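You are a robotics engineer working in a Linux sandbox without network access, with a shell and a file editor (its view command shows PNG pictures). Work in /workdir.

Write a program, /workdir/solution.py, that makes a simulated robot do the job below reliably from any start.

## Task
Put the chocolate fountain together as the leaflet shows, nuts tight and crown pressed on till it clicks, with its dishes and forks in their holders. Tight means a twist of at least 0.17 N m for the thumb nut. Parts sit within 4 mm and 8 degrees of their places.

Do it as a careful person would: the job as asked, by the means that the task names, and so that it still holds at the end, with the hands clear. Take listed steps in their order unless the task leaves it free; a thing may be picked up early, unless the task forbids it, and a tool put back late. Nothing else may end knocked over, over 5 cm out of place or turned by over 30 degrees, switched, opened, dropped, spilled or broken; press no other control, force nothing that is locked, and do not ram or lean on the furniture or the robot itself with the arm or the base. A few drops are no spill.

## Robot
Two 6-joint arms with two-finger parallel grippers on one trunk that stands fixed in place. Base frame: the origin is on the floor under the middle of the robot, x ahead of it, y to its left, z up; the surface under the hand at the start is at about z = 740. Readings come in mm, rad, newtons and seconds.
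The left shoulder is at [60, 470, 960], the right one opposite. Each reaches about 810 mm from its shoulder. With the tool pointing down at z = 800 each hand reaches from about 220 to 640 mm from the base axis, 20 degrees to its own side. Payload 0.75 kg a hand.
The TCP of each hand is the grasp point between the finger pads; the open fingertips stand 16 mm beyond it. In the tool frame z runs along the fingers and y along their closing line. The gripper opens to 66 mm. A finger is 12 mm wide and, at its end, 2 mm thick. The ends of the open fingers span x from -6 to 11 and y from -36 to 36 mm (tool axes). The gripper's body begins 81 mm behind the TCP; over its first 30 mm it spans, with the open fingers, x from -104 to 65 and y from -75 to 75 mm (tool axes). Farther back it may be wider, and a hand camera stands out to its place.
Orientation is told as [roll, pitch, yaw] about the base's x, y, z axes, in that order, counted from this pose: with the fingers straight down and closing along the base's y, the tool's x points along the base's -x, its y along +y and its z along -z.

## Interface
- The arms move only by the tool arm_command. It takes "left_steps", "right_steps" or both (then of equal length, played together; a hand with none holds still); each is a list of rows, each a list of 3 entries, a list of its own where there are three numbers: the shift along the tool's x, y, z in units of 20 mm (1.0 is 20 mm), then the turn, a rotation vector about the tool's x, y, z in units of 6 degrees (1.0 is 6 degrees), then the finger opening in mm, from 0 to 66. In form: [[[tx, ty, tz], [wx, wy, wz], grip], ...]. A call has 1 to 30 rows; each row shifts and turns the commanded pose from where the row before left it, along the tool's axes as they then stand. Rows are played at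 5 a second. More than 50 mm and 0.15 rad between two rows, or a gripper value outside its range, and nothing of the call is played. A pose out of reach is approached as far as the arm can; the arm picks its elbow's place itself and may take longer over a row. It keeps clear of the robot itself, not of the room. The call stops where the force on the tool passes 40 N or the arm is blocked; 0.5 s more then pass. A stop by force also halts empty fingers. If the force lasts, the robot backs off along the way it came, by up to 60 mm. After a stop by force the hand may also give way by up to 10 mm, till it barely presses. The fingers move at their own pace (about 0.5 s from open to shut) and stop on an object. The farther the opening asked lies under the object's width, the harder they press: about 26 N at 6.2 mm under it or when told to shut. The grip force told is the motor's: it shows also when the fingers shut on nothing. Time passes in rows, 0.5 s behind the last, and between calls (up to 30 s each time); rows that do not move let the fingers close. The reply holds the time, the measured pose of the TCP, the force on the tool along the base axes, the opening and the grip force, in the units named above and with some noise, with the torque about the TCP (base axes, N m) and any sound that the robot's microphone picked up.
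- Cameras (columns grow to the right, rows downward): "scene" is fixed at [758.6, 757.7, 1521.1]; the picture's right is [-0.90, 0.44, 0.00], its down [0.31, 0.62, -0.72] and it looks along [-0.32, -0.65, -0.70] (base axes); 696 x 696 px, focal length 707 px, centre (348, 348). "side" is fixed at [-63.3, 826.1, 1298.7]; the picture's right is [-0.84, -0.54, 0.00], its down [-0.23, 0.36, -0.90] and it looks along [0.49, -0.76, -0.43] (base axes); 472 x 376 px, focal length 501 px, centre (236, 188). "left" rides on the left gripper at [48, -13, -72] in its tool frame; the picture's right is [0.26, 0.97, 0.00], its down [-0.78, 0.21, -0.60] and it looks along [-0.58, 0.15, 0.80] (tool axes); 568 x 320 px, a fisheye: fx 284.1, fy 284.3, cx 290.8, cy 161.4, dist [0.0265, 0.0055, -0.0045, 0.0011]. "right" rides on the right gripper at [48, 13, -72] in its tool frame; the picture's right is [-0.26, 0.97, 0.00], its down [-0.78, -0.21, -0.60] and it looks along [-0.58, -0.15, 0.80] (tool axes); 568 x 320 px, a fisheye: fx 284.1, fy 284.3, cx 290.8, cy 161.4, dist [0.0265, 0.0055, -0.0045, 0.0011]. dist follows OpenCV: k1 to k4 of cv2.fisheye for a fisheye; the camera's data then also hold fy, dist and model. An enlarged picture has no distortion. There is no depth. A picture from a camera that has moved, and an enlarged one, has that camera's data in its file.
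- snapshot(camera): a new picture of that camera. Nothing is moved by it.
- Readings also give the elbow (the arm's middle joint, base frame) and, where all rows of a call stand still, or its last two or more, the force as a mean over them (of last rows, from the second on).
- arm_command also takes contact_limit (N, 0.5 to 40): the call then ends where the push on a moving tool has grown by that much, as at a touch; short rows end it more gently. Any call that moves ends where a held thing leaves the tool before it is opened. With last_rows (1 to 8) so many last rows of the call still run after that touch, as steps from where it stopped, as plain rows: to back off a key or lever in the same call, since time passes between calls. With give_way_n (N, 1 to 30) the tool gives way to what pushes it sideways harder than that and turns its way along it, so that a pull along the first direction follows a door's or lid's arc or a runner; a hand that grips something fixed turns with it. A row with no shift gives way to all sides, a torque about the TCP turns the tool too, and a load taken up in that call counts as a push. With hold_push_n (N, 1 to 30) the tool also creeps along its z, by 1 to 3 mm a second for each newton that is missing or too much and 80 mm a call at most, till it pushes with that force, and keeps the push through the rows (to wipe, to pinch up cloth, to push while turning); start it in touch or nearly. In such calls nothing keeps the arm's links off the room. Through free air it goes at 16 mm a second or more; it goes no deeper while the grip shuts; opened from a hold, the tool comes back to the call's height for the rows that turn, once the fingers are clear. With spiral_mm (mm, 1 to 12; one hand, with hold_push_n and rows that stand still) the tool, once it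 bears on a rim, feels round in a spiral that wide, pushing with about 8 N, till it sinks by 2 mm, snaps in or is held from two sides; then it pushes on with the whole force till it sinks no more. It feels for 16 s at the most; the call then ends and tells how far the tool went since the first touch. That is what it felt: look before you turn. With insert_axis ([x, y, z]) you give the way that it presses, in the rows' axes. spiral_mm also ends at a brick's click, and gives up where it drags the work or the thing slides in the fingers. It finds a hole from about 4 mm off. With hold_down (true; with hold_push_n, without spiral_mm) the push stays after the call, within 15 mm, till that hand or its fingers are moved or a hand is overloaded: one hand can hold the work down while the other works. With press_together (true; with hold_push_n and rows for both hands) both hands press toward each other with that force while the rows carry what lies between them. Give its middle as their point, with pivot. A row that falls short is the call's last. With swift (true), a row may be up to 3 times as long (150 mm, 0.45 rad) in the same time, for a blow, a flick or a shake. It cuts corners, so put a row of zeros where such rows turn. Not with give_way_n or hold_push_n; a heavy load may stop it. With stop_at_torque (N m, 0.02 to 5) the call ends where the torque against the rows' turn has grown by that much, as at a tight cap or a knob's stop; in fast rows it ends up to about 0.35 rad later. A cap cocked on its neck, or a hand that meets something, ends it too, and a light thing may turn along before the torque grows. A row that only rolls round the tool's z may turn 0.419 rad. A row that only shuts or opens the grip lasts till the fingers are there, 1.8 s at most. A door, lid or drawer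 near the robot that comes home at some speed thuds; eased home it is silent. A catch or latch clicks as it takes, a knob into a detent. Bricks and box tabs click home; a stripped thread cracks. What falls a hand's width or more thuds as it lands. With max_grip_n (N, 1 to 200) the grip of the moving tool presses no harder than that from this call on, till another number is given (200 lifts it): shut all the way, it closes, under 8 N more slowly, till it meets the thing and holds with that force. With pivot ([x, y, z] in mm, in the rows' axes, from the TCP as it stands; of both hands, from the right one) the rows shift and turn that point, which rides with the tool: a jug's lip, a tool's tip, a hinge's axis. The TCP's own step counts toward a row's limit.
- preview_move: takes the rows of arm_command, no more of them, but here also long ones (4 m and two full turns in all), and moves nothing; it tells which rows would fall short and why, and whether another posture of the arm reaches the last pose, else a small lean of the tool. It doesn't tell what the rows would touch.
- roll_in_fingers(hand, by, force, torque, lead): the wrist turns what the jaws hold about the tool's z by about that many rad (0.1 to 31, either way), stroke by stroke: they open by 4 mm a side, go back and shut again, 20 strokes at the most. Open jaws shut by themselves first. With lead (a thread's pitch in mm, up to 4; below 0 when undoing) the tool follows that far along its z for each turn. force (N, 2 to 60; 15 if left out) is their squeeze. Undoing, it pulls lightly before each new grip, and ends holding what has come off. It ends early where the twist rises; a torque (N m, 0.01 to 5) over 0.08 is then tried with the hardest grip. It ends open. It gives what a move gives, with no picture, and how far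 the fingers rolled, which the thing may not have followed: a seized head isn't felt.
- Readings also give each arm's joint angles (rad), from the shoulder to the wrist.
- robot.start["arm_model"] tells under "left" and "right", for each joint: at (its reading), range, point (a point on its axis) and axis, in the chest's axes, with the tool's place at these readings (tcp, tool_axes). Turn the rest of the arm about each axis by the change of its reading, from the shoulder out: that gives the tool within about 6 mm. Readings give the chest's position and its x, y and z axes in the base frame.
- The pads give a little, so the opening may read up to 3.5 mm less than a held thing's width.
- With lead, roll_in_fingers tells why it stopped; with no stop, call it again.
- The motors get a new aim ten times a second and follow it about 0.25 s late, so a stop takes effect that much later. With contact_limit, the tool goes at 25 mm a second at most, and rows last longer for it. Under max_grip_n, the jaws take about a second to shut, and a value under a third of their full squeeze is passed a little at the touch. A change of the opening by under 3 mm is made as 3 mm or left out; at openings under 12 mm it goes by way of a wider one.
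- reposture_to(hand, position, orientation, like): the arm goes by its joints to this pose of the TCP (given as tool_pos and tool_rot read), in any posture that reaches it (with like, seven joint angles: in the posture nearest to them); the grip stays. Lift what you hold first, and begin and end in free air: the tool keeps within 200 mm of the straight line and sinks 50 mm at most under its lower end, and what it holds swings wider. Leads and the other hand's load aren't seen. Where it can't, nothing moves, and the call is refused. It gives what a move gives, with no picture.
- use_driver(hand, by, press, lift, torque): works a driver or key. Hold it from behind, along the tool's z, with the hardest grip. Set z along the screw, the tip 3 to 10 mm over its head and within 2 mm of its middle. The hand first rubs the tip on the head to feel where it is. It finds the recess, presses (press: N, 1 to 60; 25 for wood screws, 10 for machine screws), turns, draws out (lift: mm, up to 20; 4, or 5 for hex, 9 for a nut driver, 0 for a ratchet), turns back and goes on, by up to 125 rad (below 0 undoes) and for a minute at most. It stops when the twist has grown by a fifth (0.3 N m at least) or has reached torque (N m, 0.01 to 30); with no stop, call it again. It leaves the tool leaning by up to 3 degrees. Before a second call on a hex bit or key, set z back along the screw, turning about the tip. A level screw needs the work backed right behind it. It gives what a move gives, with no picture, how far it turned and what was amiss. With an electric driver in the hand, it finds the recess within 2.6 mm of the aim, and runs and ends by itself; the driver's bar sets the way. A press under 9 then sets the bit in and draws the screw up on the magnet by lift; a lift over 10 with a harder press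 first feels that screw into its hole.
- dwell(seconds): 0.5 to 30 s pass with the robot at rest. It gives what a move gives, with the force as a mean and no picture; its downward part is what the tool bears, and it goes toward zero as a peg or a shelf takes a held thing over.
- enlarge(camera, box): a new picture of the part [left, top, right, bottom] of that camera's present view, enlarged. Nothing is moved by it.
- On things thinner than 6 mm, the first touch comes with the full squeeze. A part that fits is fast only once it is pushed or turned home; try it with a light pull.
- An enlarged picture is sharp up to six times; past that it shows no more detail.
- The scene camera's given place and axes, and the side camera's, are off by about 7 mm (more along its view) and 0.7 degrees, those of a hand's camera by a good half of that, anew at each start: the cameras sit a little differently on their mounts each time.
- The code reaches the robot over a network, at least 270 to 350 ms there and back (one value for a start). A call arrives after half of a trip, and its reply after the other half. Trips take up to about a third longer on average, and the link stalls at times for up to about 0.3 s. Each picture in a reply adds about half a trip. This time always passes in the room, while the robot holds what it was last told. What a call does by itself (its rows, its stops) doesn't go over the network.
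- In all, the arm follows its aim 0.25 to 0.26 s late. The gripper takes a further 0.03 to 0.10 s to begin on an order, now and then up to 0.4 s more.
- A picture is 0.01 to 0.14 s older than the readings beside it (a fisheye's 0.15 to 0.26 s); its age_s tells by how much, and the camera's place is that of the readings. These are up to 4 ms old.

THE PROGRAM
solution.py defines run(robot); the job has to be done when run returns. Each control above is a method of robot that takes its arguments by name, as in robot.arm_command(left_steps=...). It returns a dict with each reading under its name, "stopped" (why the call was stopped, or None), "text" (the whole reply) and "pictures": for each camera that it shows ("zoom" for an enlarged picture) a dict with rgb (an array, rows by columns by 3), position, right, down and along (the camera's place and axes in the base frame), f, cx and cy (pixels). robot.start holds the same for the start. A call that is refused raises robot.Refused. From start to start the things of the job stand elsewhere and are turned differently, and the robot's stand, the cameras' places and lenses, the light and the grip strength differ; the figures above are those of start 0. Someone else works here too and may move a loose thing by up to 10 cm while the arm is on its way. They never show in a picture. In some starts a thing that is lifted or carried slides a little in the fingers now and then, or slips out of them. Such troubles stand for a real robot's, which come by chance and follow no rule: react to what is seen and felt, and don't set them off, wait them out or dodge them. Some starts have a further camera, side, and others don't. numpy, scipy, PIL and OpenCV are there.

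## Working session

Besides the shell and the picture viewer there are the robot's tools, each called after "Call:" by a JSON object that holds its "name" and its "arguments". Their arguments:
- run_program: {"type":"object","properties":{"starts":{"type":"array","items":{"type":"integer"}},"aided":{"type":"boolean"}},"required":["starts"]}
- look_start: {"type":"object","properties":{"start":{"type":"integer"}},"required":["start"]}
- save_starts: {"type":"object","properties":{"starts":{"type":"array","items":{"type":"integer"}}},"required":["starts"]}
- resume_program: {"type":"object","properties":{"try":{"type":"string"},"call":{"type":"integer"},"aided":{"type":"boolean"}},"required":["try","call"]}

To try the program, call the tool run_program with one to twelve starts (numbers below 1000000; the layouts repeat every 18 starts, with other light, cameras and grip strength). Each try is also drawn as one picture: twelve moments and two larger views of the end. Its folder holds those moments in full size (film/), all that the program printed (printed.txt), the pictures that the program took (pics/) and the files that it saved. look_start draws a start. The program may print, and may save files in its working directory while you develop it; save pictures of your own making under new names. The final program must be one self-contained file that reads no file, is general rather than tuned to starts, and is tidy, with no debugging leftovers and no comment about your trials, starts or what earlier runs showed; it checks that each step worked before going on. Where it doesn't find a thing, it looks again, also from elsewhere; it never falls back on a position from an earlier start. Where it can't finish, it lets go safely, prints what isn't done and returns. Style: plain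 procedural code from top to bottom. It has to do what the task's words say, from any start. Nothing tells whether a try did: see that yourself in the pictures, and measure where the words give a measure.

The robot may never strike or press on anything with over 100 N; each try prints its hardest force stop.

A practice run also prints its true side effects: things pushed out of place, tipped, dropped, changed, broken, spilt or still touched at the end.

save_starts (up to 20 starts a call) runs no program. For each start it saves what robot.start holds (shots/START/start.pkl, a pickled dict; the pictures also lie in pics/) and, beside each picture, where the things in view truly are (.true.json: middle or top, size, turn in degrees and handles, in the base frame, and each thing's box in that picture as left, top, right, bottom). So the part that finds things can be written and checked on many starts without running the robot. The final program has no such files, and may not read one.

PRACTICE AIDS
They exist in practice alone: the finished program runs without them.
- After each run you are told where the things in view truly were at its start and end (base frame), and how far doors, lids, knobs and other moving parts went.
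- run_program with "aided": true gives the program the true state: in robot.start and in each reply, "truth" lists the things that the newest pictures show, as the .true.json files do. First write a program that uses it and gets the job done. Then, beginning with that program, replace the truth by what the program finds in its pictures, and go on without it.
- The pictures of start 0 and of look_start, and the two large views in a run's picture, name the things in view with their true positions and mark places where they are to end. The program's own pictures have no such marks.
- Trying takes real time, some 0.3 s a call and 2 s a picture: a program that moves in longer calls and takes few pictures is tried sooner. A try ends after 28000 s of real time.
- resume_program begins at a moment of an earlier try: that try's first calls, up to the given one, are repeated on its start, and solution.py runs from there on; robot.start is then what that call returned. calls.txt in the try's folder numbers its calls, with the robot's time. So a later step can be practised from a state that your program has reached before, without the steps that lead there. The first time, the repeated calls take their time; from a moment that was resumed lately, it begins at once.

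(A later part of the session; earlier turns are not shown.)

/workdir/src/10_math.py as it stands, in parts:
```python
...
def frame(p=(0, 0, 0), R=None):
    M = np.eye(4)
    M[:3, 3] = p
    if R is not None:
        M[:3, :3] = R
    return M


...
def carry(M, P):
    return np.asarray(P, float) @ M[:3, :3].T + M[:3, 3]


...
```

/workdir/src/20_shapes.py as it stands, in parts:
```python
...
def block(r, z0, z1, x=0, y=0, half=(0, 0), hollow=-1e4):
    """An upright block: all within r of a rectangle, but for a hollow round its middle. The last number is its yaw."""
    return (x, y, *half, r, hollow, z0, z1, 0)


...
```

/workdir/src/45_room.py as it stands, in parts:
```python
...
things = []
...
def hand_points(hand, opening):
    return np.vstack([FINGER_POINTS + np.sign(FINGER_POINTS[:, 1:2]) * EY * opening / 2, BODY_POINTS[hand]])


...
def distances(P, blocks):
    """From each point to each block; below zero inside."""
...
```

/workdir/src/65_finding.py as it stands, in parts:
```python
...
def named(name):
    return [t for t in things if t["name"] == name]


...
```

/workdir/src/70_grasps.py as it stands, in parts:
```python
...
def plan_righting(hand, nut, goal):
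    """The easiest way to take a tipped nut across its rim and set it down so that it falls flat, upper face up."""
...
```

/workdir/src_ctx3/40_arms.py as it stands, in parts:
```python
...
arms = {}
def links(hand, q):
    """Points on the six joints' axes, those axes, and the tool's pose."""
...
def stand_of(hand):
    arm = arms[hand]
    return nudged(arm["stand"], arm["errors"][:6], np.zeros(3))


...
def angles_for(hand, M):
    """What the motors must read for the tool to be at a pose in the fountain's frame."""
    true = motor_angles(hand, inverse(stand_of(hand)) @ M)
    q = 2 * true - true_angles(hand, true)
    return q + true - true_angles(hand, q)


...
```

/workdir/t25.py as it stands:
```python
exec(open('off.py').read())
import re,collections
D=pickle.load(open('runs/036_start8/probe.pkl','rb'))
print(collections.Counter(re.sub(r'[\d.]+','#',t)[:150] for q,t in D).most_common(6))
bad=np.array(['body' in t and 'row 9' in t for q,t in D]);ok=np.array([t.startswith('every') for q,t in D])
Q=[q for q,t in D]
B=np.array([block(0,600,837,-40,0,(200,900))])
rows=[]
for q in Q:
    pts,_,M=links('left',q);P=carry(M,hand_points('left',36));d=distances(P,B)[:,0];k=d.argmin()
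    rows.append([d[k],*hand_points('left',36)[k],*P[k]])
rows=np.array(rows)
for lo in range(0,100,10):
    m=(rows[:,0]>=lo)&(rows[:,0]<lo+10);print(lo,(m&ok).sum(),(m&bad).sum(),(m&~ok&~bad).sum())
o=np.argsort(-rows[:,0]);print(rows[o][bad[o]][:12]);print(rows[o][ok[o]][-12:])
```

```bash
cd /workdir && cat >> t25.py <<'E'
PP=[carry(links('left',q)[2],hand_points('left',36)) for q in Q]
for fx in (160,168,176):
  for top in (837,850,862):
    for r,zt in ((0,0),(125,880),(135,870),(140,865)):
        B=np.array([block(0,600,top,-40,0,(fx+40,900)),block(r,600,zt,60,470)])
        d=np.array([distances(P,B).min() for P in PP]);m=d[bad].max()
        print(fx,top,r,zt,'margin %.1f'%m,'lost',(d[ok]<m).sum(),end=' | ')
    print()
a,t,c,n,_,*more=pickle.load(open('runs/035_start8/cp_02.pkl','rb'));arms.update(a);things[:]=t
nut=[x for x in named('nut') if not x.get('done')][0];print(nut['pose'])
cost,g,down=plan_righting('left',nut,frame((-180,90,0)));M=nut['pose']@g;q=angles_for('left',M);R=links('left',q)[2];print(cost,q,R)
P=carry(R,hand_points('left',36));d=distances(P,np.array([block(0,600,837,-40,0,(200,900))]))[:,0];print(d.min(),P[d.argmin()],hand_points('left',36)[d.argmin()],stand_of('left'),arms['left']['errors'])
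E
python3 t25.py | tail -32
```

```text
 [  10.63 -117.    -24.   -123.    170.63  -56.22  815.33]
 [   9.93   66.    -26.    -82.    169.13  120.37  840.88]
 [   9.74   22.     75.    -81.    167.44  352.24  843.29]
 [   7.72   22.     75.    -81.    165.54  -12.01  842.39]
 [   7.7    22.    -75.   -108.    165.1   124.24  842.76]
 [   7.38   66.    -26.    -82.    167.38  286.41  833.09]
 [   7.34 -103.    -24.    -95.    146.15  174.91  844.34]
 [   6.18   54.    -21.    -70.    150.79  139.35  843.18]
 [   2.42 -103.    -24.    -95.    150.49  168.6   839.42]
 [   2.23 -103.    -24.    -95.    154.89  -53.39  839.23]
 [   1.5  -117.    -24.   -123.    160.15  -12.04  838.5 ]]
160 837 0 0 margin 32.8 lost 75 | 160 837 125 880 margin 23.3 lost 75 | 160 837 135 870 margin 23.3 lost 86 | 160 837 140 865 margin 23.3 lost 95 | 
160 850 0 0 margin 27.1 lost 81 | 160 850 125 880 margin 19.2 lost 71 | 160 850 135 870 margin 19.2 lost 78 | 160 850 140 865 margin 19.2 lost 87 | 
160 862 0 0 margin 25.3 lost 98 | 160 862 125 880 margin 18.6 lost 88 | 160 862 135 870 margin 18.6 lost 93 | 160 862 140 865 margin 18.6 lost 100 | 
168 837 0 0 margin 26.6 lost 72 | 168 837 125 880 margin 16.6 lost 58 | 168 837 135 870 margin 16.6 lost 65 | 168 837 140 865 margin 16.6 lost 69 | 
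168 850 0 0 margin 19.4 lost 71 | 168 850 125 880 margin 11.2 lost 50 | 168 850 135 870 margin 11.2 lost 58 | 168 850 140 865 margin 11.2 lost 60 | 
168 862 0 0 margin 17.5 lost 92 | 168 862 125 880 margin 10.6 lost 68 | 168 862 135 870 margin 10.6 lost 76 | 168 862 140 865 margin 10.6 lost 78 | 
176 837 0 0 margin 19.8 lost 72 | 176 837 125 880 margin 10.8 lost 48 | 176 837 135 870 margin 10.8 lost 55 | 176 837 140 865 margin 10.8 lost 57 | 
176 850 0 0 margin 12.2 lost 58 | 176 850 125 880 margin 6.6 lost 45 | 176 850 135 870 margin 3.3 lost 40 | 176 850 140 865 margin 3.3 lost 44 | 
176 862 0 0 margin 10.0 lost 83 | 176 862 125 880 margin 6.6 lost 67 | 176 862 135 870 margin 2.6 lost 51 | 176 862 140 865 margin 2.6 lost 54 | 
[[  -0.01   -0.04    1.   -237.04]
 [  -0.      1.      0.04  221.28]
 [  -1.      0.     -0.01    0.11]
 [   0.      0.      0.      1.  ]]
5.799048863344906 [-1.06  0.33  2.48  1.31  0.41 -2.42] [[ -0.89  -0.1    0.44 270.16]
 [ -0.11   0.99   0.01 250.65]
 [ -0.43  -0.04  -0.9  762.26]
 [  0.     0.     0.     1.  ]]
14.027277793406483 [174.03 240.1  820.01] [ 62.  -3. -94.] [[   1.      0.01   -0.   -511.79]
 [  -0.01    1.     -0.    -28.43]
 [   0.      0.      1.   -753.86]
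 [   0.      0.      0.      1.  ]] [ -2.94 -12.6   -1.51   0.    -0.    -0.01  -0.     0.    -0.     0.03   0.04   0.04  -0.    -0.    -0.    -0.     0.08   0.17   0.05   0.    -0.01   0.  ]
```

```bash
cd /workdir && ls && cat build.py && wc -l src/* && cat src/10_math.py src/20_shapes.py
```

```text
G.json
G_out.json
an1.py
build.py
cams0.pkl
cams4.pkl
deta.pkl
detb.pkl
dev
dry.py
ed.py
exp
f1.py
f2.py
f3.py
f4.py
f5.py
f6.py
geo0.py
geo1.py
geo2.py
geo3.py
geo4.py
geo5.py
k1.py
k2.py
k3.py
k4.py
k5.py
k6.py
kin0.pkl
mont.py
o1
o2
off.py
ovs.py
pics
plot.py
resume.json
runs
shots
show.py
solution.py
src
src_ctx3
start0
survey.py
t1.py
t10.py
t11.py
t12.py
t13.py
t14.py
t15.py
t16.py
t17.py
t18.py
t19.py
t2.py
t20.py
t21.py
t22.py
t23.py
t24.py
t25.py
t3.py
t4.py
t5.py
t6.py
t7.py
t8.py
t9.py
import glob,sys,base64,os
s=''.join(open(f).read() for f in sorted(glob.glob('src/*.py')))
if len(sys.argv)>1:
    s+='\n\n'+open('dev/lib.py').read()
    for a in sys.argv[1:]:
        if a.endswith('.pkl'): s+='\nSTATE=%r\n'%base64.b64encode(open(a,'rb').read())
        else: s+='\n\n'+open(f'dev/{a}.py').read()
open('solution.py','w').write(s)
compile(s,'solution.py','exec')
   85 src/10_math.py
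  159 src/20_shapes.py
  283 src/30_vision.py
  113 src/40_arms.py
  144 src/45_room.py
  133 src/50_moves.py
  231 src/60_seeing.py
  152 src/65_finding.py
  141 src/70_grasps.py
  160 src/80_handling.py
  137 src/85_seating.py
  102 src/88_fastening.py
  138 src/90_job.py
 1978 total
import itertools

import numpy as np
import cv2
from scipy.spatial import ConvexHull
from scipy.spatial.transform import Rotation


# ---------------------------------------------------------------- frames

EX, EY, EZ = np.eye(3)
DOWN = np.diag([-1.0, 1.0, -1.0])
RAD = np.pi / 180
norm = np.linalg.norm


def unit(v):
    return v / np.maximum(norm(v, axis=-1, keepdims=True), 1e-12)


def turn(w):
    return cv2.Rodrigues(np.array(w, float))[0]


def turn_of(R):
    return Rotation.from_matrix(R).as_rotvec()


def frame(p=(0, 0, 0), R=None):
    M = np.eye(4)
    M[:3, 3] = p
    if R is not None:
        M[:3, :3] = R
    return M


def inverse(M):
    return frame(-M[:3, :3].T @ M[:3, 3], M[:3, :3].T)


def carry(M, P):
    return np.asarray(P, float) @ M[:3, :3].T + M[:3, 3]


def shifted(M, d):
    return frame(M[:3, 3] + d, M[:3, :3])


def turned(M, w, about=None):
    """M turned by the rotation vector w about a point, its own origin by default."""
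    c = M[:3, 3] if about is None else np.asarray(about, float)
    R = turn(w)
    return frame(c + R @ (M[:3, 3] - c), R @ M[:3, :3])


def upright(p, yaw=0.0):
    return frame(p, turn(EZ * yaw))


def yaw_of(M):
    return np.arctan2(M[1, 0], M[0, 0])


def lean_of(M):
    return np.arccos(np.clip(M[2, 2], -1, 1))


def wrap(a, period=2 * np.pi):
    return (a + period / 2) % period - period / 2


def swing(a, b):
    """The smallest rotation vector that takes direction a to direction b."""
    c = np.cross(a, b)
    return unit(c) * np.arctan2(norm(c), np.dot(a, b))


def blend(A, B, t):
    w = turn_of(B[:3, :3] @ A[:3, :3].T)
    return frame(A[:3, 3] + t * (B[:3, 3] - A[:3, 3]), turn(t * w) @ A[:3, :3])


def tool_axes(heading, tilt):
    """Fingers tilted up from straight down toward a heading, closing along a level line."""
    return turn(EZ * heading) @ turn(-EY * tilt) @ DOWN


# ---------------------------------------------------------------- shapes (mm, z up from the foot)

def make_shape(middle, size, rings=(), sides=(), lines=(), cones=(), hulls=(), bulk=()):
    """A shape within size of its middle: edges to look for (rings, outlines of cones, lines), surfaces that hide things
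    (cones, convex hulls) and the room it takes up (blocks)."""
    return {"middle": np.array(middle, float), "size": size, "rings": np.array(rings, float).reshape(-1, 4),
            "sides": np.array(sides, float).reshape(-1, 6), "lines": np.array(lines, float).reshape(-1, 2, 3),
            "cones": np.array(cones, float).reshape(-1, 6), "hulls": list(hulls), "bulk": np.array(bulk, float).reshape(-1, 9)}


def block(r, z0, z1, x=0, y=0, half=(0, 0), hollow=-1e4):
    """An upright block: all within r of a rectangle, but for a hollow round its middle. The last number is its yaw."""
    return (x, y, *half, r, hollow, z0, z1, 0)


def lathe(profile, x=0, y=0):
    return [(x, y, *a, *b) for a, b in zip(profile, profile[1:])]


def rings_at(points, x=0, y=0):
    return [(x, y, r, z) for r, z in points]


def outline(corners, z):
    return [((*corners[i - 1], z), (*corners[i], z)) for i in range(len(corners))]


def hull(points):
    return np.unique(np.round(ConvexHull(np.array(points, float)).equations, 6), axis=0)


def prism(corners, z0, z1):
    return hull([(*p, z) for p in corners for z in (z0, z1)])


def oblong(x0, x1, y0, y1):
    return [(x0, y0), (x1, y0), (x1, y1), (x0, y1)]


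def turned_part(profile, rings, sides, bulk):
    r, h = np.max(profile, axis=0)
    return make_shape((0, 0, h / 2), np.hypot(r, h / 2), rings_at([profile[i] for i in rings]),
                      [lathe(profile)[i] for i in sides], cones=lathe(profile), bulk=bulk)


STUDS = [(0, 56), (0, -56)]
RINGS = [(0, 152), (0, -152)]
SOCKETS = [(64, 124), (-64, 124), (64, -124), (-64, -124)]
RACK = np.array([145, 0, 0])
RACK_HOLES = [(0, 0), (0, 60), (0, 120), (0, 180)]
AUGER_HOLE = (0, -60)
TRAY_TOP, SOCKET_TOP, MOTOR_TOP, STUD_TOP, FLANGE_TOP, TOWER_TOP = 12, 52, 70, 92, 78, 243
MAT_THICKNESS = 12


def base_shape():
    tray = [(sx * 58.2 + 29.3 * np.cos(a), sy * 160.5 + 29.3 * np.sin(a))
            for k, (sx, sy) in enumerate(((1, 1), (-1, 1), (-1, -1), (1, -1)))
            for a in (k + np.linspace(0, 1, 5)) * np.pi / 2]
    rings, sides = rings_at([(79.9, TRAY_TOP), (74.35, 68.45), (8.9, 74.9)]), []
    cones = lathe([(79.9, TRAY_TOP), (79.9, 52), (74.35, 68.45), (72, MOTOR_TOP), (8.9, MOTOR_TOP), (8.9, 74.9), (0, 74.9)])
    for x, y in STUDS:
        sides += lathe([(2.95, MOTOR_TOP + 2), (2.95, STUD_TOP - 2)], x, y)
        cones += lathe([(2.9, MOTOR_TOP), (2.9, STUD_TOP)], x, y)
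    for x, y in RINGS:
        wall = [(26.6, TRAY_TOP), (27.7, 19.8), (28.9, 19.2), (29.4, TRAY_TOP)]
        rings += rings_at(wall, x, y)
        cones += lathe(wall, x, y)
    for x, y in SOCKETS:
        post = [(10.75, TRAY_TOP), (10.75, SOCKET_TOP), (6, SOCKET_TOP), (0, SOCKET_TOP)]
        rings += rings_at(post[:3], x, y)
        sides += lathe(post, x, y)[:1]
        cones += lathe(post, x, y)
    bulk = [block(30, 0, TRAY_TOP, half=(58, 160)), block(80, 0, MOTOR_TOP)] + [block(11, 0, SOCKET_TOP, *p) for p in SOCKETS]
    bulk += [block(29.5, 0, 20, *p) for p in RINGS] + [block(3, 0, STUD_TOP, *p) for p in STUDS]
    return make_shape((0, 0, 30), 205, rings, sides, outline(tray, 11.3), cones, [prism(np.array(tray) * 0.995, 0, 11)], bulk)


def rack_shape():
    bar, stand = oblong(-14.05, 14.05, -25.1, 205.1), oblong(-20.05, 20.05, -80.05, -39.95)
    return make_shape((0, 60, 35), 155, [(x, y, 4.85, 35) for x, y in RACK_HOLES] + [(*AUGER_HOLE, 10.5, 40)],
                      lines=outline(bar, 35) + outline(stand, 40), hulls=[prism(bar, 0, 35), prism(stand, 0, 40)],
                      bulk=[block(0, 0, 35, 0, 90, (14, 115)), block(0, 0, 40, *AUGER_HOLE, (20, 20))])


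def bowl_shape():
    shape = turned_part([(0, 3), (9.55, 3), (80, 3), (92.35, 22), (92.35, 36), (95, 36), (95, 22), (83, 0)], [1, 2, 4, 5], [],
                        [block(95, 0, 36, hollow=91), block(92, 0, 14, hollow=82), block(83, 0, 3)])
    shape["rings"] = np.vstack([shape["rings"], [(x, y, 3.55, 3) for x, y in STUDS]])
    return shape


def tower_shape():
    shape = turned_part([(22, 5), (22, 64.9), (19, 64.9), (19, 100.9), (16, 100.9), (16, 136.9), (13.45, 136.9),
                         (13.45, 170), (11, 170)], [1, 3, 5, 7, 8], [0, 2, 4, 6],
                        [block(22, 0, 5, half=(0, 48)), block(22, 0, 65), block(19, 0, 101), block(16, 0, 137), block(13.5, 0, 170)])
    flange = [(-12, 70), (12, 70), (26, 20), (26, -20), (12, -70), (-12, -70), (-26, -20), (-26, 20)]
    shape["rings"] = np.vstack([shape["rings"], [(x, y, 3.5, 5) for x, y in STUDS]])
    return dict(shape, size=112, lines=np.array(outline(flange, 5), float), hulls=[prism(flange, 0, 5)])


def auger_shape():
    shape = turned_part([(4.5, 0), (4.5, 158), (6.45, 159.5), (6.45, 185.3), (6.2, 185.9), (0, 185.9)], [2, 4], [0, 2],
                        [block(9, 0, 157), block(6.5, 0, 186)])
    a = -np.arange(126) * np.pi / 6
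    flights = [np.column_stack([9.05 * np.sin(a), -9.05 * np.cos(a), top + a / (2 * np.pi) * 14.6]) for top in (157.1, 155.8)]
    return dict(shape, lines=np.array([pair for flight in flights for pair in zip(flight, flight[1:])]))


def tier_shape(skirt, bore):
    return turned_part([(skirt - 0.1, 0), (skirt - 4.05, 9), ((skirt + bore) / 2, 17), (bore + 3.05, 22), (bore + 3.05, 34),
                        (bore, 34)], [0, 3, 4, 5] + [1] * (skirt > 60), [3],
                       [block(skirt, 0, 9), block((skirt + bore) / 2, 0, 17), block(bore + 3, 0, 34)])


def slab(z, x0, x1, y0, y1):
    return [(x, y, z) for x, y in oblong(x0, x1, y0, y1)]


def finger_pieces(opening):
    """Corners of the convex pieces of both fingers, in the tool's frame."""
    root = slab(-36, -22.5, 17.7, 5.5, 26)
    pieces = (slab(TIP[2], -1.2, 8, 0, 2) + root, root + slab(-47, -27, 26, 5.5, 30) + slab(-57, -27, 26, 5.5, 31) + slab(-81, -20, 17, 5.5, 31))
    return [(np.array(p) + EY * opening / 2) * [1, side, 1] for side in (-1, 1) for p in pieces]


def body_pieces(hand):
    """Corners of the gripper's rail, counterweight, camera and neck."""
    y = -13 if hand == "left" else 13
    return [np.array(p, float) for p in (
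        slab(-81, -24, 22, -75, 75) + slab(-111, -24, 22, -75, 75) + slab(-111, -36, 36, -20, 20),
        [(x, side * 24, z) for x, z in ((-103, -95), (-62, -113), (-117, -123), (-74, -143)) for side in (-1, 1)],
        slab(-70, 44, 54, y - 8, y + 8) + slab(-82, 40, 66, y - 13, y + 13) + slab(-94, 48, 62, y - 10, y + 10),
        slab(-111, -45, 22, -27, 27) + slab(-215, -45, 22, -27, 27))]


def fingers_shape(opening):
    outlines = [((-1.16, -0.1, 15.7), (-20.1, 5.1, -30)), ((8.04, -0.1, 15.7), (-1.16, -0.1, 15.7)), ((8.04, 2, 15.7), (16.46, 23.06, -30))]
    return make_shape(TIP, 130, lines=[(np.array(line) + EY * opening / 2) * [1, side, 1] for side in (-1, 1) for line in outlines])


TIP = np.array([3.4, 0, 15.7])
SHAPES = {
    "base": base_shape(),
    "rack": rack_shape(),
    "bowl": bowl_shape(),
    "tower": tower_shape(),
    "nut": turned_part([(3.25, 0), (12.2, 0), (12.2, 14), (3.25, 14)], [0, 1, 2, 3], [1], [block(12.3, 0, 14)]),
    "auger": auger_shape(),
    "large tier": tier_shape(64, 19.5),
    "medium tier": tier_shape(52, 16.5),
    "small tier": tier_shape(40, 14),
    "crown": turned_part([(17.5, 0), (17.5, 35), (21.45, 40), (21.45, 46), (0, 46)], [0, 2, 3], [0, 2], [block(21.5, 0, 46)]),
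    "dish": turned_part([(25.4, 1.35), (25.5, 36), (22.85, 36), (0, 36)], [0, 1, 2], [0], [block(25.5, 0, 36)]),
    "fork": turned_part([(1.75, 24), (1.75, 99.6), (3.8, 99.6), (5.95, 104), (5.95, 156.7), (5, 157.8), (0, 157.8)], [2, 5], [0, 2, 3],
                        [block(2.5, 0, 100), block(6, 100, 158)]),
}
```

```bash
cd /workdir && cat src/30_vision.py src/40_arms.py src/45_room.py
```

```text
# ---------------------------------------------------------------- pictures

def make_view(picture):
    """A picture with its camera's pose and lens, and a smoothed copy for finding edges."""
    axes = np.array([picture["right"], picture["down"], picture["along"]], float).T
    u, _, vt = np.linalg.svd(axes)
    rgb = np.ascontiguousarray(picture["rgb"], np.uint8)
    soft = cv2.GaussianBlur(rgb.astype(np.float32), (0, 0), 0.9)
    return {"rgb": rgb, "soft": 16 * np.sqrt(soft + 12), "pose": frame(picture["position"], u @ vt),
            "f": np.array([picture["f"], picture.get("fy", picture["f"])]),
            "c": np.array([picture["cx"], picture["cy"]]) - 0.5,
            "dist": picture.get("dist") if picture.get("model") == "fisheye" else None, "screens": [], "doubt": 0.12}


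def project(view, P):
    Q = (np.asarray(P, float) - view["pose"][:3, 3]) @ view["pose"][:3, :3]
    if view["dist"] is None:
        return Q[..., :2] / np.maximum(Q[..., 2:], 1.0) * view["f"] + view["c"]
    r = np.maximum(norm(Q[..., :2], axis=-1, keepdims=True), 1e-9)
    a = np.arctan2(r, Q[..., 2:])
    bent = a * np.polyval(np.append(view["dist"][::-1], 1), a * a)
    return Q[..., :2] / r * bent * view["f"] + view["c"]


def sight(view, uv):
    """Directions of the lines of sight through pixels."""
    d = (np.asarray(uv, float) - view["c"]) / view["f"]
    if view["dist"] is not None:
        bent = np.maximum(norm(d, axis=-1, keepdims=True), 1e-9)
        a = bent
        for _ in range(5):
            a = bent / np.polyval(np.append(view["dist"][::-1], 1), a * a)
        d = np.concatenate([d / bent * np.sin(a), np.cos(a)], -1)
    else:
        d = unit(np.concatenate([d, np.ones_like(d[..., :1])], -1))
    return d @ view["pose"][:3, :3].T


def at_height(view, uv, z):
    d, eye = sight(view, uv), view["pose"][:3, 3]
    return eye + d * (z - eye[2]) / np.minimum(d[..., 2:], -1e-3)


def in_picture(view, uv, margin=3):
    h, w = view["rgb"].shape[:2]
    return (uv[..., 0] > margin) & (uv[..., 0] < w - 1 - margin) & (uv[..., 1] > margin) & (uv[..., 1] < h - 1 - margin)


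def pixels(image, uv):
    flat = np.asarray(uv, np.float32).reshape(len(uv), -1, 2)
    got = cv2.remap(image, flat[..., 0], flat[..., 1], cv2.INTER_LINEAR, borderMode=cv2.BORDER_REPLICATE)
    return got.reshape(uv.shape[:-1] + image.shape[2:])


def px_per_mm(view, p):
    return view["f"][0] / norm(np.asarray(p) - view["pose"][:3, 3])


# ---------------------------------------------------------------- what hides what

def hidden_by(shape, P, eye, skin=0.8):
    """Which points a shape hides from an eye, all in the shape's own frame."""
    reach = norm(eye - P, axis=1)
    D = (eye - P) / reach[:, None]
    hidden = np.zeros(len(P), bool)
    cones = shape["cones"]
    if len(cones):
        x, y, r0, z0, r1, z1 = (c[None] for c in cones.T)
        px, py, pz = P[:, :1] - x, P[:, 1:2] - y, P[:, 2:]
        dx, dy, dz = D[:, :1], D[:, 1:2], D[:, 2:]
        flat = np.abs(z1 - z0) < 1e-6
        t = (z0 - pz) / np.where(np.abs(dz) < 1e-9, 1e-9, dz)
        r = np.hypot(px + t * dx, py + t * dy)
        hit = flat & (t > skin) & (t < reach[:, None]) & (r > np.minimum(r0, r1) - 1e-6) & (r < np.maximum(r0, r1))
        k = (r1 - r0) / np.where(flat, 1, z1 - z0)
        here = r0 + k * (pz - z0) - 0.05
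        a = dx * dx + dy * dy - (k * dz) ** 2
        a = np.where(np.abs(a) < 1e-9, 1e-9, a)
        b = px * dx + py * dy - here * k * dz
        square = b * b - a * (px * px + py * py - here * here)
        root = np.sqrt(np.maximum(square, 0))
        for t in ((-b - root) / a, (-b + root) / a):
            z = pz + t * dz
            hit |= ~flat & (square > 0) & (t > skin) & (t < reach[:, None]) & ((z - z0) * (z - z1) < 0)
        hidden |= hit.any(1)
    for planes in shape["hulls"]:
        out, rate = P @ planes[:, :3].T + planes[:, 3] + 0.05, D @ planes[:, :3].T
        t = -out / np.where(np.abs(rate) < 1e-9, 1e-9, rate)
        enter = np.where(rate < 0, t, -1e9).max(1)
        leave = np.where(rate >= 0, t, 1e9).min(1)
        hidden |= (enter < leave) & (leave > skin) & (enter < reach)
    return hidden


def hidden_in(view, P, screens):
    hidden = np.zeros(len(P), bool)
    eye = view["pose"][:3, 3]
    rays = unit(P - eye)
    for shape, pose in screens:
        near = ~hidden & (norm(np.cross(rays, carry(pose, shape["middle"]) - eye), axis=1) < shape["size"])
        if near.any():
            back = inverse(pose)
            hidden[near] = hidden_by(shape, carry(back, P[near]), carry(back, eye))
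    return hidden


def edge_points(shape, eye, step):
    """Points along a shape's edges and outlines as seen from an eye, their directions and their edge's number."""
    P, D, which = [], [], []

    def add(points, directions):
        which.append(np.full(len(points), len(P)))
        P.append(points)
        D.append(np.broadcast_to(directions, points.shape))

    def add_line(a, b):
        n = int(np.clip(norm(b - a) / step, 1, 30))
        add(a + (np.arange(n)[:, None] + 0.5) / n * (b - a), unit(b - a))

    for x, y, r, z in shape["rings"]:
        a = np.linspace(0, 2 * np.pi, int(np.clip(2 * np.pi * r / step, 12, 90)), endpoint=False)
        c, s = np.cos(a), np.sin(a)
        add(np.stack([x + r * c, y + r * s, z + 0 * c], 1), np.stack([-s, c, 0 * c], 1))
    for x, y, r0, z0, r1, z1 in shape["sides"]:
        cos = (r0 + (r1 - r0) / (z1 - z0) * (eye[2] - z0)) / max(np.hypot(eye[0] - x, eye[1] - y), 1e-6)
        for sign in (-1, 1) if abs(cos) < 0.9 else ():
            a = np.arctan2(eye[1] - y, eye[0] - x) + sign * np.arccos(cos)
            out = np.array([np.cos(a), np.sin(a), 0])
            add_line(np.array([x, y, z0]) + r0 * out, np.array([x, y, z1]) + r1 * out)
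    for a, b in shape["lines"]:
        add_line(a, b)
    return np.concatenate(P), np.concatenate(D), np.concatenate(which)


def seen_edges(view, shape, pose, screens=(), spacing=7):
    """The edge points of a shape at a pose that a view should show: own-frame points, pixels and pixel normals."""
    eye = carry(inverse(pose), view["pose"][:3, 3])
    P, D, which = edge_points(shape, eye, spacing / px_per_mm(view, carry(pose, shape["middle"])))
    W = carry(pose, P)
    uv = project(view, W)
    keep = in_picture(view, uv) & ((W - view["pose"][:3, 3]) @ view["pose"][:3, 2] > 10)
    keep[keep] = ~hidden_by(shape, P[keep], eye)
    keep[keep] = ~hidden_in(view, W[keep], list(screens) + view["screens"])
    cells = np.round(uv[keep] / (0.7 * spacing)) @ [1e3, 1e6] + which[keep]
    keep[keep] = np.isin(np.arange(len(cells)), np.unique(cells, return_index=True)[1])
    along = unit(project(view, W[keep] + 0.2 * D[keep] @ pose[:3, :3].T) - uv[keep])
    return P[keep], uv[keep], along[:, ::-1] * [1, -1], which[keep]


# ---------------------------------------------------------------- fitting a shape to edges

def edge_strength(view, uv, normal, reach, width=2):
    """Strength of the colour change across each point's normal, at whole pixels from -reach to reach."""
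    across = np.arange(-reach - 1, reach + 2)[None, :, None, None] * normal[:, None, None]
    along = np.linspace(-width, width, 3)[None, None, :, None] * (normal[:, ::-1] * [1, -1])[:, None, None]
    colours = pixels(view["soft"], uv[:, None, None] + across + along).mean(2)
    return norm(colours[:, 2:] - colours[:, :-2], axis=2) / 2


def nearest_edges(view, uv, normal, reach):
    """For each point the offset of the likeliest edge along its normal, and how distinct that edge is (0 to 1)."""
    g = edge_strength(view, uv, normal, reach + 1)
    left, mid, right = g[:, :-2], g[:, 1:-1], g[:, 2:]
    offsets = np.arange(-reach, reach + 1)
    distinct = mid ** 2 / (mid ** 2 + 2.5 ** 2) * (mid >= left) * (mid > right)
    best = (distinct * mid ** 0.5 * np.exp(-1.5 * (offsets / reach) ** 2)).argmax(1)
    i = np.arange(len(uv))
    curve = np.minimum(left[i, best] - 2 * mid[i, best] + right[i, best], -1e-6)
    return offsets[best] + np.clip(0.5 * (left[i, best] - right[i, best]) / curve, -0.5, 0.5), distinct[i, best]


def nudged(pose, x, about):
    """The pose after a shift x[:3] and a turn x[3:] about a point."""
    return shifted(turned(pose, x[3:], about), x[:3])


def pixel_rates(view, W, about):
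    """How the pixels of points move with a shift and a turn about a point: n x 2 x 6."""
    uv = project(view, W)
    J = np.stack([(project(view, W + 0.05 * e) - uv) / 0.05 for e in np.eye(3)], 2)
    return np.concatenate([J, np.cross((W - about)[:, None], J)], 2)


def edge_maps(view, tolerance):
    """For eight directions, where the picture has an edge across that direction within some pixels."""
    level = int(np.clip(np.log2(max(tolerance, 1) / 1.5), 0, 2))
    if ("maps", level) not in view:
        image = view["soft"]
        for _ in range(max(level - 1, 0)):
            image = cv2.pyrDown(image)
        gx, gy = cv2.Sobel(image, -1, 1, 0) / 8, cv2.Sobel(image, -1, 0, 1) / 8
        g = [norm(gx * np.float32(np.cos(a)) + gy * np.float32(np.sin(a)), axis=2) for a in np.arange(8) * np.pi / 8]
        maps = []
        for k in range(8):
            own = np.maximum(g[k] - 1.5 * g[k - 4], 0) ** 2
            own = cv2.GaussianBlur(own / (own + 2.5 ** 2), (0, 0), 1.0)
            maps.append(cv2.GaussianBlur(cv2.dilate(own, np.ones((3, 3))), (0, 0), 1.0 + 0.8 * (level > 0)))
        view["maps", level] = np.stack(maps)
    return view["maps", level], 2 ** max(level - 1, 0)


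def vote(view, shape, pose, moves, about, grain, screens=(), most=260):
    """How well the shape's edges meet the picture's after each of many small moves; grain (mm) is their spacing."""
    P, uv, normal, _ = seen_edges(view, shape, pose, screens)
    if len(P) < 8:
        return np.zeros(len(moves))
    some = slice(None, None, int(np.ceil(len(P) / most)))
    P, uv, normal = P[some], uv[some], normal[some]
    maps, shrink = edge_maps(view, grain * px_per_mm(view, carry(pose, shape["middle"])))
    J = pixel_rates(view, carry(pose, P), about).astype(np.float32)
    direction = np.round(np.arctan2(normal[:, 1], normal[:, 0]) * 8 / np.pi).astype(int) % 8
    col, row = (np.clip(((uv[:, k:k + 1] + J[:, k] @ moves.T.astype(np.float32)) / shrink + 0.5).astype(np.int32),
                        0, maps.shape[2 - k] - 1) for k in (0, 1))
    return maps[direction[:, None], row, col].sum(0) / (len(P) + 15)


def move_grid(*axes):
    """All sums of multiples of some moves; each axis is (move as six numbers, extent, step)."""
    ticks = [np.arange(-int(np.ceil(extent / step)), int(np.ceil(extent / step)) + 1) * step for _, extent, step in axes]
    return np.stack(np.meshgrid(*ticks, indexing="ij"), -1).reshape(-1, len(axes)) @ np.array([a[0] for a in axes])


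def as_shift(d):
    return np.append(d, np.zeros(3))


def as_turn(w):
    return np.append(np.zeros(3), w)


def best_moves(moves, scores, count, apart, lever):
    """The best-scoring moves that differ from each other; lever (mm) weighs turns against shifts."""
    scores, weights, found = scores.copy(), np.repeat([1.0, lever], 3), []
    while len(found) < count and scores.max() > 0:
        found.append(moves[scores.argmax()])
        scores[norm((moves - found[-1]) * weights, axis=1) < apart] = 0
    return found


def fit(parts, pose, views, spread, about=None, reaches=(3, 2, 1.2, 0.8, 0.6), screens=(), prior=None):
    """Fit a rigid group of shapes, given as (shape, pose within the group), to the edges in some views.

    spread is how far the pose may be from the prior (three shifts and three turns about a point, or their covariance).
    Gives the pose, the share
    of edge points that were found, their number, and the remaining uncertainty as a covariance."""
    prior = pose if prior is None else prior
    anchor = parts[0][0]["middle"] if about is None else carry(inverse(pose), about)
    stiffness = np.linalg.inv(spread) if np.ndim(spread) == 2 else np.diag(1 / np.array(spread, float) ** 2)
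    found, count, H = 0.0, 0, stiffness
    for reach in reaches:
        about = carry(pose, anchor)
        rows = []
        for view in views:
            own = []
            for k, (shape, within) in enumerate(parts):
                others = [(s, pose @ M) for i, (s, M) in enumerate(parts) if i != k]
                P, uv, normal, _ = seen_edges(view, shape, pose @ within, others + list(screens))
                if len(P):
                    W = carry(pose @ within, P)
                    scale = view["f"][0] / norm(W - view["pose"][:3, 3], axis=1)
                    span = max(2, int(round(reach * np.median(scale))))
                    offset, distinct = nearest_edges(view, uv, normal, span)
                    J = np.einsum("ni,nij->nj", normal, pixel_rates(view, W, about))
                    own.append(np.column_stack([J, offset, distinct, 0 * offset + max(0.6, span / 3), np.hypot(0.4, view["doubt"] * scale)]))
            if own:
                own = np.vstack(own)
                own[:, 9] *= np.sqrt(1 + len(own) / 10)
                rows.append(own)
        if not rows:
            return {"pose": pose, "found": 0.0, "count": 0, "cov": np.linalg.inv(stiffness)}
        rows = np.vstack(rows)
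        J, (offset, distinct, slack, noise) = rows[:, :6], rows[:, 6:].T
        home = np.append(carry(prior, anchor) - about, turn_of(prior[:3, :3] @ pose[:3, :3].T))
        x = np.zeros(6)
        for wide in (2.0, 1.0, 1.0):
            weight = distinct / (1 + ((offset - J @ x) / (wide * slack)) ** 2) ** 2 / noise ** 2
            H = J.T @ (J * weight[:, None]) + stiffness
            x = np.linalg.solve(H, J.T @ (weight * offset) + stiffness @ home)
        pose = nudged(pose, x, about)
        found, count = np.mean(distinct / (1 + ((offset - J @ x) / (1.5 * slack)) ** 4)), len(rows)
    return {"pose": pose, "found": found, "count": count, "cov": np.linalg.inv(H)}


# ---------------------------------------------------------------- the arms' geometry

HANDS = ("left", "right")
OTHER = {"left": "right", "right": "left"}
SIDE = {"left": 1, "right": -1}
SHOULDER = {hand: np.array([60.0, 470 * SIDE[hand], 960]) for hand in HANDS}
UPPER_ARM, FOREARM, HAND_LENGTH, KINK = 305.9, 300.1, 199.45, 0.196
JOINT_RANGE = np.array([[-1.6, -1.7, 0.55, -2.85, 0.28, -2.85], [1.6, 1.15, 2.85, 2.85, 2.05, 2.85]])
ERROR_SPREAD = np.array([12, 12, 5, 0.005, 0.005, 0.02] + [0.005, 0.006, 0.006, 0.035, 0.035, 0.035]
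                        + [0.0007, 0.001, 0.008, 0.008] + [0.4, 0.4, 0.4, 0.008, 0.008, 0.008])

arms = {}


def links(hand, q):
    """Points on the six joints' axes, those axes, and the tool's pose."""
    waist = turn(EZ * q[0])
    fore = waist @ turn(EY * (q[1] + q[2]))
    rolled = fore @ turn(EZ * q[3])
    R = rolled @ turn(EY * q[4]) @ turn(EZ * q[5])
    elbow = SHOULDER[hand] + waist @ turn(EY * (q[1] + KINK))[:, 2] * UPPER_ARM
    wrist = elbow + fore[:, 2] * FOREARM
    return (np.array([SHOULDER[hand], SHOULDER[hand], elbow, wrist, wrist, wrist]),
            np.array([EZ, waist[:, 1], waist[:, 1], fore[:, 2], rolled[:, 1], R[:, 2]]), frame(wrist + R[:, 2] * HAND_LENGTH, R))


def joint_rates(hand, q, about):
    """Shift of a point on the hand and the hand's turn per radian of each joint: 6 x 6."""
    points, axes, _ = links(hand, q)
    return np.vstack([np.cross(axes, about - points).T, axes.T])


def wrist_angles(q, R):
    W = (turn(EZ * q[0]) @ turn(EY * (q[1] + q[2]))).T @ R
    return np.array([np.arctan2(W[1, 2], W[0, 2]), np.arccos(np.clip(W[2, 2], -1, 1)), np.arctan2(W[2, 1], -W[2, 0])])


def motor_angles(hand, M):
    """The joint angles for a tool pose as the motors read it; out of reach the arm is stretched toward it."""
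    w = M[:3, 3] - M[:3, 2] * HAND_LENGTH - SHOULDER[hand]
    d, slope = norm(w), np.arctan2(np.hypot(w[0], w[1]), w[2])
    upper = slope - np.arccos(np.clip((UPPER_ARM ** 2 + d * d - FOREARM ** 2) / (2 * UPPER_ARM * d), -1, 1))
    fore = slope + np.arccos(np.clip((FOREARM ** 2 + d * d - UPPER_ARM ** 2) / (2 * FOREARM * d), -1, 1))
    q = np.array([np.arctan2(w[1], w[0]), upper - KINK, fore - upper + KINK])
    return np.append(q, wrist_angles(q, M[:3, :3]))


def within_range(q):
    return np.min(np.minimum(q - JOINT_RANGE[0], JOINT_RANGE[1] - q))


def gravity_torques(hand, q):
    """Roughly what the arm's weight puts on each joint, in N m."""
    points, axes, M = links(hand, q)
    loads = ((1, 8, (points[1] + points[2]) / 2), (2, 7, (points[2] + points[3]) / 2), (5, 10, carry(M, (-12, 0, -115))))
    return sum(-weight * np.cross(axes, p - points)[:, 2] * (np.arange(6) <= last) for last, weight, p in loads) / 1000


def joint_errors(hand, q):
    """How the joints' offsets and their sag under weight add to what the motors read: 6 x 10."""
    return np.hstack([np.eye(6), np.diag(gravity_torques(hand, q))[:, 1:5]])


def stand_of(hand):
    arm = arms[hand]
    return nudged(arm["stand"], arm["errors"][:6], np.zeros(3))


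def true_angles(hand, q):
    return q + joint_errors(hand, q) @ arms[hand]["errors"][6:16]


def true_pose(hand, q):
    """Where the tool truly is, in the fountain's frame, when the motors read q."""
    return stand_of(hand) @ links(hand, true_angles(hand, q))[2]


def angles_for(hand, M):
    """What the motors must read for the tool to be at a pose in the fountain's frame."""
    true = motor_angles(hand, inverse(stand_of(hand)) @ M)
    q = 2 * true - true_angles(hand, true)
    return q + true - true_angles(hand, q)


def tool_pose(hand):
    return true_pose(hand, arms[hand]["q"])


def mount_of(hand):
    arm = arms[hand]
    return nudged(arm["mount"], arm["errors"][16:], TIP)


def learn_errors(hand, q, camera, about, cov):
    """Take into the arm's errors that its camera was found at a pose, within cov of a shift and a turn about a point."""
    arm = arms[hand]
    stand, tool = stand_of(hand), true_pose(hand, q)
    expected = tool @ mount_of(hand)
    move = camera @ inverse(expected)
    miss = np.append(carry(move, about) - about, turn_of(move[:3, :3]))

    def rigid(R, centre):
        return np.block([[R, np.cross(R.T, about - centre).T], [np.zeros((3, 3)), R]])

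    joints = np.kron(np.eye(2), stand[:3, :3]) @ joint_rates(hand, true_angles(hand, q), carry(inverse(stand), about))
    H = np.hstack([rigid(np.eye(3), np.zeros(3)), joints @ joint_errors(hand, q), rigid(tool[:3, :3], carry(tool, TIP))])
    play = joints * [0.0005, 0.001, 0.001, 0.003, 0.003, 0.003]
    S = H @ arm["cov"] @ H.T + cov + play @ play.T
    gain = arm["cov"] @ H.T @ np.linalg.inv(S)
    arm["errors"] = arm["errors"] + gain @ miss
    arm["cov"] = arm["cov"] - gain @ S @ gain.T


# ---------------------------------------------------------------- room to move in

things = []
SCENERY = np.array([block(0, -100, 0, -20, 0, (194, 489)), block(0, -100, -MAT_THICKNESS, 150, 0, (405, 1500)),
                    block(0, -20, 330, 330, -320, (112, 220)), block(0, -100, 900, 0, -900, (900, 150))])


def surface_points(pieces, step=9):
    points = []
    for corners in pieces:
        for a, b, c in corners[ConvexHull(corners).simplices]:
            n = int(max(norm(b - a), norm(c - a), norm(c - b)) / step * 2) + 1
            points += [a + (b - a) * i / n + (c - a) * j / n for i in range(n + 1) for j in range(n + 1 - i)]
    points = np.vstack(list(pieces) + [points])
    return np.vstack(list(pieces) + [points[np.unique(np.round(points / step), axis=0, return_index=True)[1]]])


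FINGER_POINTS = surface_points(finger_pieces(1e-3), 6)
BODY_POINTS = {hand: surface_points(body_pieces(hand), 13) for hand in HANDS}


def hand_points(hand, opening):
    return np.vstack([FINGER_POINTS + np.sign(FINGER_POINTS[:, 1:2]) * EY * opening / 2, BODY_POINTS[hand]])


def thing_points(thing):
    """Points on the outside of a thing, in its own frame."""
    a = np.arange(20)[:, None] * np.pi / 10
    around = np.hstack([np.cos(a), np.sin(a)])
    return np.vstack([np.column_stack([around * r + np.sign(around) * (hx, hy) + (x, y), z + 0 * a])
                      for x, y, hx, hy, r, _, z0, z1, _ in SHAPES[thing["name"]]["bulk"]
                      for z in np.linspace(z0, z1, int((z1 - z0) / 25) + 2)])


def bulk_of(thing, pose=None):
    pose = thing["pose"] if pose is None else pose
    bulk = SHAPES[thing["name"]]["bulk"].copy()
    if lean_of(pose) > 15 * RAD:
        return np.array([block(r + hy, p[2] - r - hy, p[2] + r, *p[:2]) for x, y, _, hy, r, _, z0, z1, _ in bulk
                         for p in carry(pose, [(x, y, z) for z in np.linspace(z0, z1, int((z1 - z0) / 10) + 2)])])
    middles = carry(pose, np.column_stack([bulk[:, :2], bulk[:, 7]]))
    bulk[:, :2], bulk[:, 8] = middles[:, :2], yaw_of(pose)
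    bulk[:, 6:8] += middles[:, 2:] - bulk[:, 7:8]
    return bulk


def arm_line(hand, q):
    """Points along the upper arm and the forearm."""
    points = carry(stand_of(hand), links(hand, q)[0][1:4])
    return np.vstack([np.linspace(points[0], points[1], 6)[2:], np.linspace(points[1], points[2], 9)[1:]])


def obstacles(hand, skip=(), other_arm=True):
    """The blocks that a hand has to keep clear of."""
    platform = [block(0, -100, 85, stand_of(hand)[0, 3] - 40, 0, (200, 900))]
    blocks = [SCENERY, platform] + [bulk_of(t) for t in things if not any(t is s for s in list(skip) + [arms[hand]["holds"]])]
    if other_arm:
        other = OTHER[hand]
        balls = [(p, 55) for p in arm_line(other, arms[other]["q"])]
        balls += [(carry(tool_pose(other), p), r) for p, r in (((0, 0, -25), 55), ((0, -40, -96), 55), ((0, 40, -96), 55),
                                                               ((-85, 0, -118), 50), ((50, 0, -82), 30), ((-10, 0, -160), 55))]
        blocks.append([block(r, p[2] - r, p[2] + r, *p[:2]) for p, r in balls])
    return np.vstack(blocks)


def distances(P, blocks):
    """From each point to each block; below zero inside."""
    x, y, hx, hy, r, hollow, z0, z1, yaw = blocks.T
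    dx, dy, z = P[:, :1] - x, P[:, 1:2] - y, P[:, 2:]
    u, v = np.abs(dx * np.cos(yaw) + dy * np.sin(yaw)) - hx, np.abs(dy * np.cos(yaw) - dx * np.sin(yaw)) - hy
    d = np.hypot(np.maximum(u, 0), np.maximum(v, 0)) + np.minimum(np.maximum(u, v), 0)
    side, up = np.maximum(d - r, hollow - d), np.maximum(z - z1, z0 - z)
    return np.hypot(np.maximum(side, 0), np.maximum(up, 0)) + np.minimum(np.maximum(side, up), 0)


def gap(P, blocks, most=60):
    """The least distance between some points and some blocks, up to most."""
    middle = (P.min(0) + P.max(0)) / 2
    near = distances(middle[None], blocks)[0] < norm(P - middle, axis=1).max() + most
    return min(most, distances(P, blocks[near]).min()) if near.any() else most


def clearance(hand, q, points, blocks):
    """How far the arm, with some points that ride on its tool, is from the blocks."""
    return min(gap(carry(true_pose(hand, q), points), blocks), gap(arm_line(hand, q), blocks, 100) - 40)


def leg(hand, a, b, level):
    """Joint angles from a to b: straight through the joints, or so that a held thing only turns about the vertical."""
    count = int(np.max(np.abs(b - a) * [20, 20, 15, 8, 9, 8])) + 1
    path = np.linspace(a, b, count + 1)
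    if not level:
        return path[1:]
    A, B = links(hand, a)[2], links(hand, b)[2]
    heading = yaw_of(B @ inverse(A))
    for angle in (heading, heading - np.sign(heading) * 2 * np.pi):
        count = max(count, int(abs(angle) * 9) + 1)
        path, tipped = np.linspace(a, b, count + 1), turned(B, -EZ * angle)
        for q, t in zip(path, np.linspace(0, 1, count + 1)):
            q[3:] = wrist_angles(q, turn(EZ * angle * t) @ blend(A, tipped, t)[:3, :3])
        if path[:, 4].min() > 0.2 and np.abs(path[:, 3:]).max() < 2.95 and np.abs(np.diff(path, axis=0)).max() < 0.5:
            return path[1:]
    return None


def drawn_back(hand, q, up, back):
    """The same attitude with the wrist raised and drawn toward the shoulder."""
    M = links(hand, q)[2]
    wrist = M[:3, 3] - M[:3, 2] * HAND_LENGTH - SHOULDER[hand]
    height = min(wrist[2] + up, 400)
    out = np.clip(norm(wrist[:2]) - back, 200, np.sqrt(580 ** 2 - height ** 2))
    return motor_angles(hand, shifted(M, np.append(unit(wrist[:2]) * out, height) - wrist))


def route(hand, start, goal, points, blocks, level):
    """A path of joint angles that keeps clear of the blocks, or None."""
    ends = [(true_pose(hand, q)[:3, 3], clearance(hand, q, points, blocks) - 3) for q in (start, goal)]
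    known = {}

    def free(q):
        p = true_pose(hand, q)[:3, 3]
        return clearance(hand, q, points, blocks) > min([28] + [room + 0.15 * norm(p - end) for end, room in ends])

    def clear_leg(a, b):
        key = a.tobytes() + b.tobytes()
        if key not in known:
            path = leg(hand, a, b, level)
            known[key] = path if path is not None and all(free(q) for q in path[::-1]) else None
        return known[key]

    def ways_out(q):
        detours = [drawn_back(hand, q, up, back) for up in (0, 70, 150, 260) for back in (0, 90, 200) if up or back]
        return [q] + [d for d in detours if within_range(d) > -0.05]

    def length(stops):
        return sum(norm((b - a) * [2, 2, 1.5, 0.5, 0.7, 0.4]) for a, b in zip(stops, stops[1:]))

    for stops in sorted(([start, a, b, goal] for a in ways_out(start) for b in ways_out(goal)), key=length):
        legs = [(a, b) for a, b in zip(stops, stops[1:]) if a is not b]
        if all(clear_leg(*pair) is not None for pair in legs[:1] + legs[:0:-1]):
            return np.vstack([clear_leg(*pair) for pair in legs])
    return None
```

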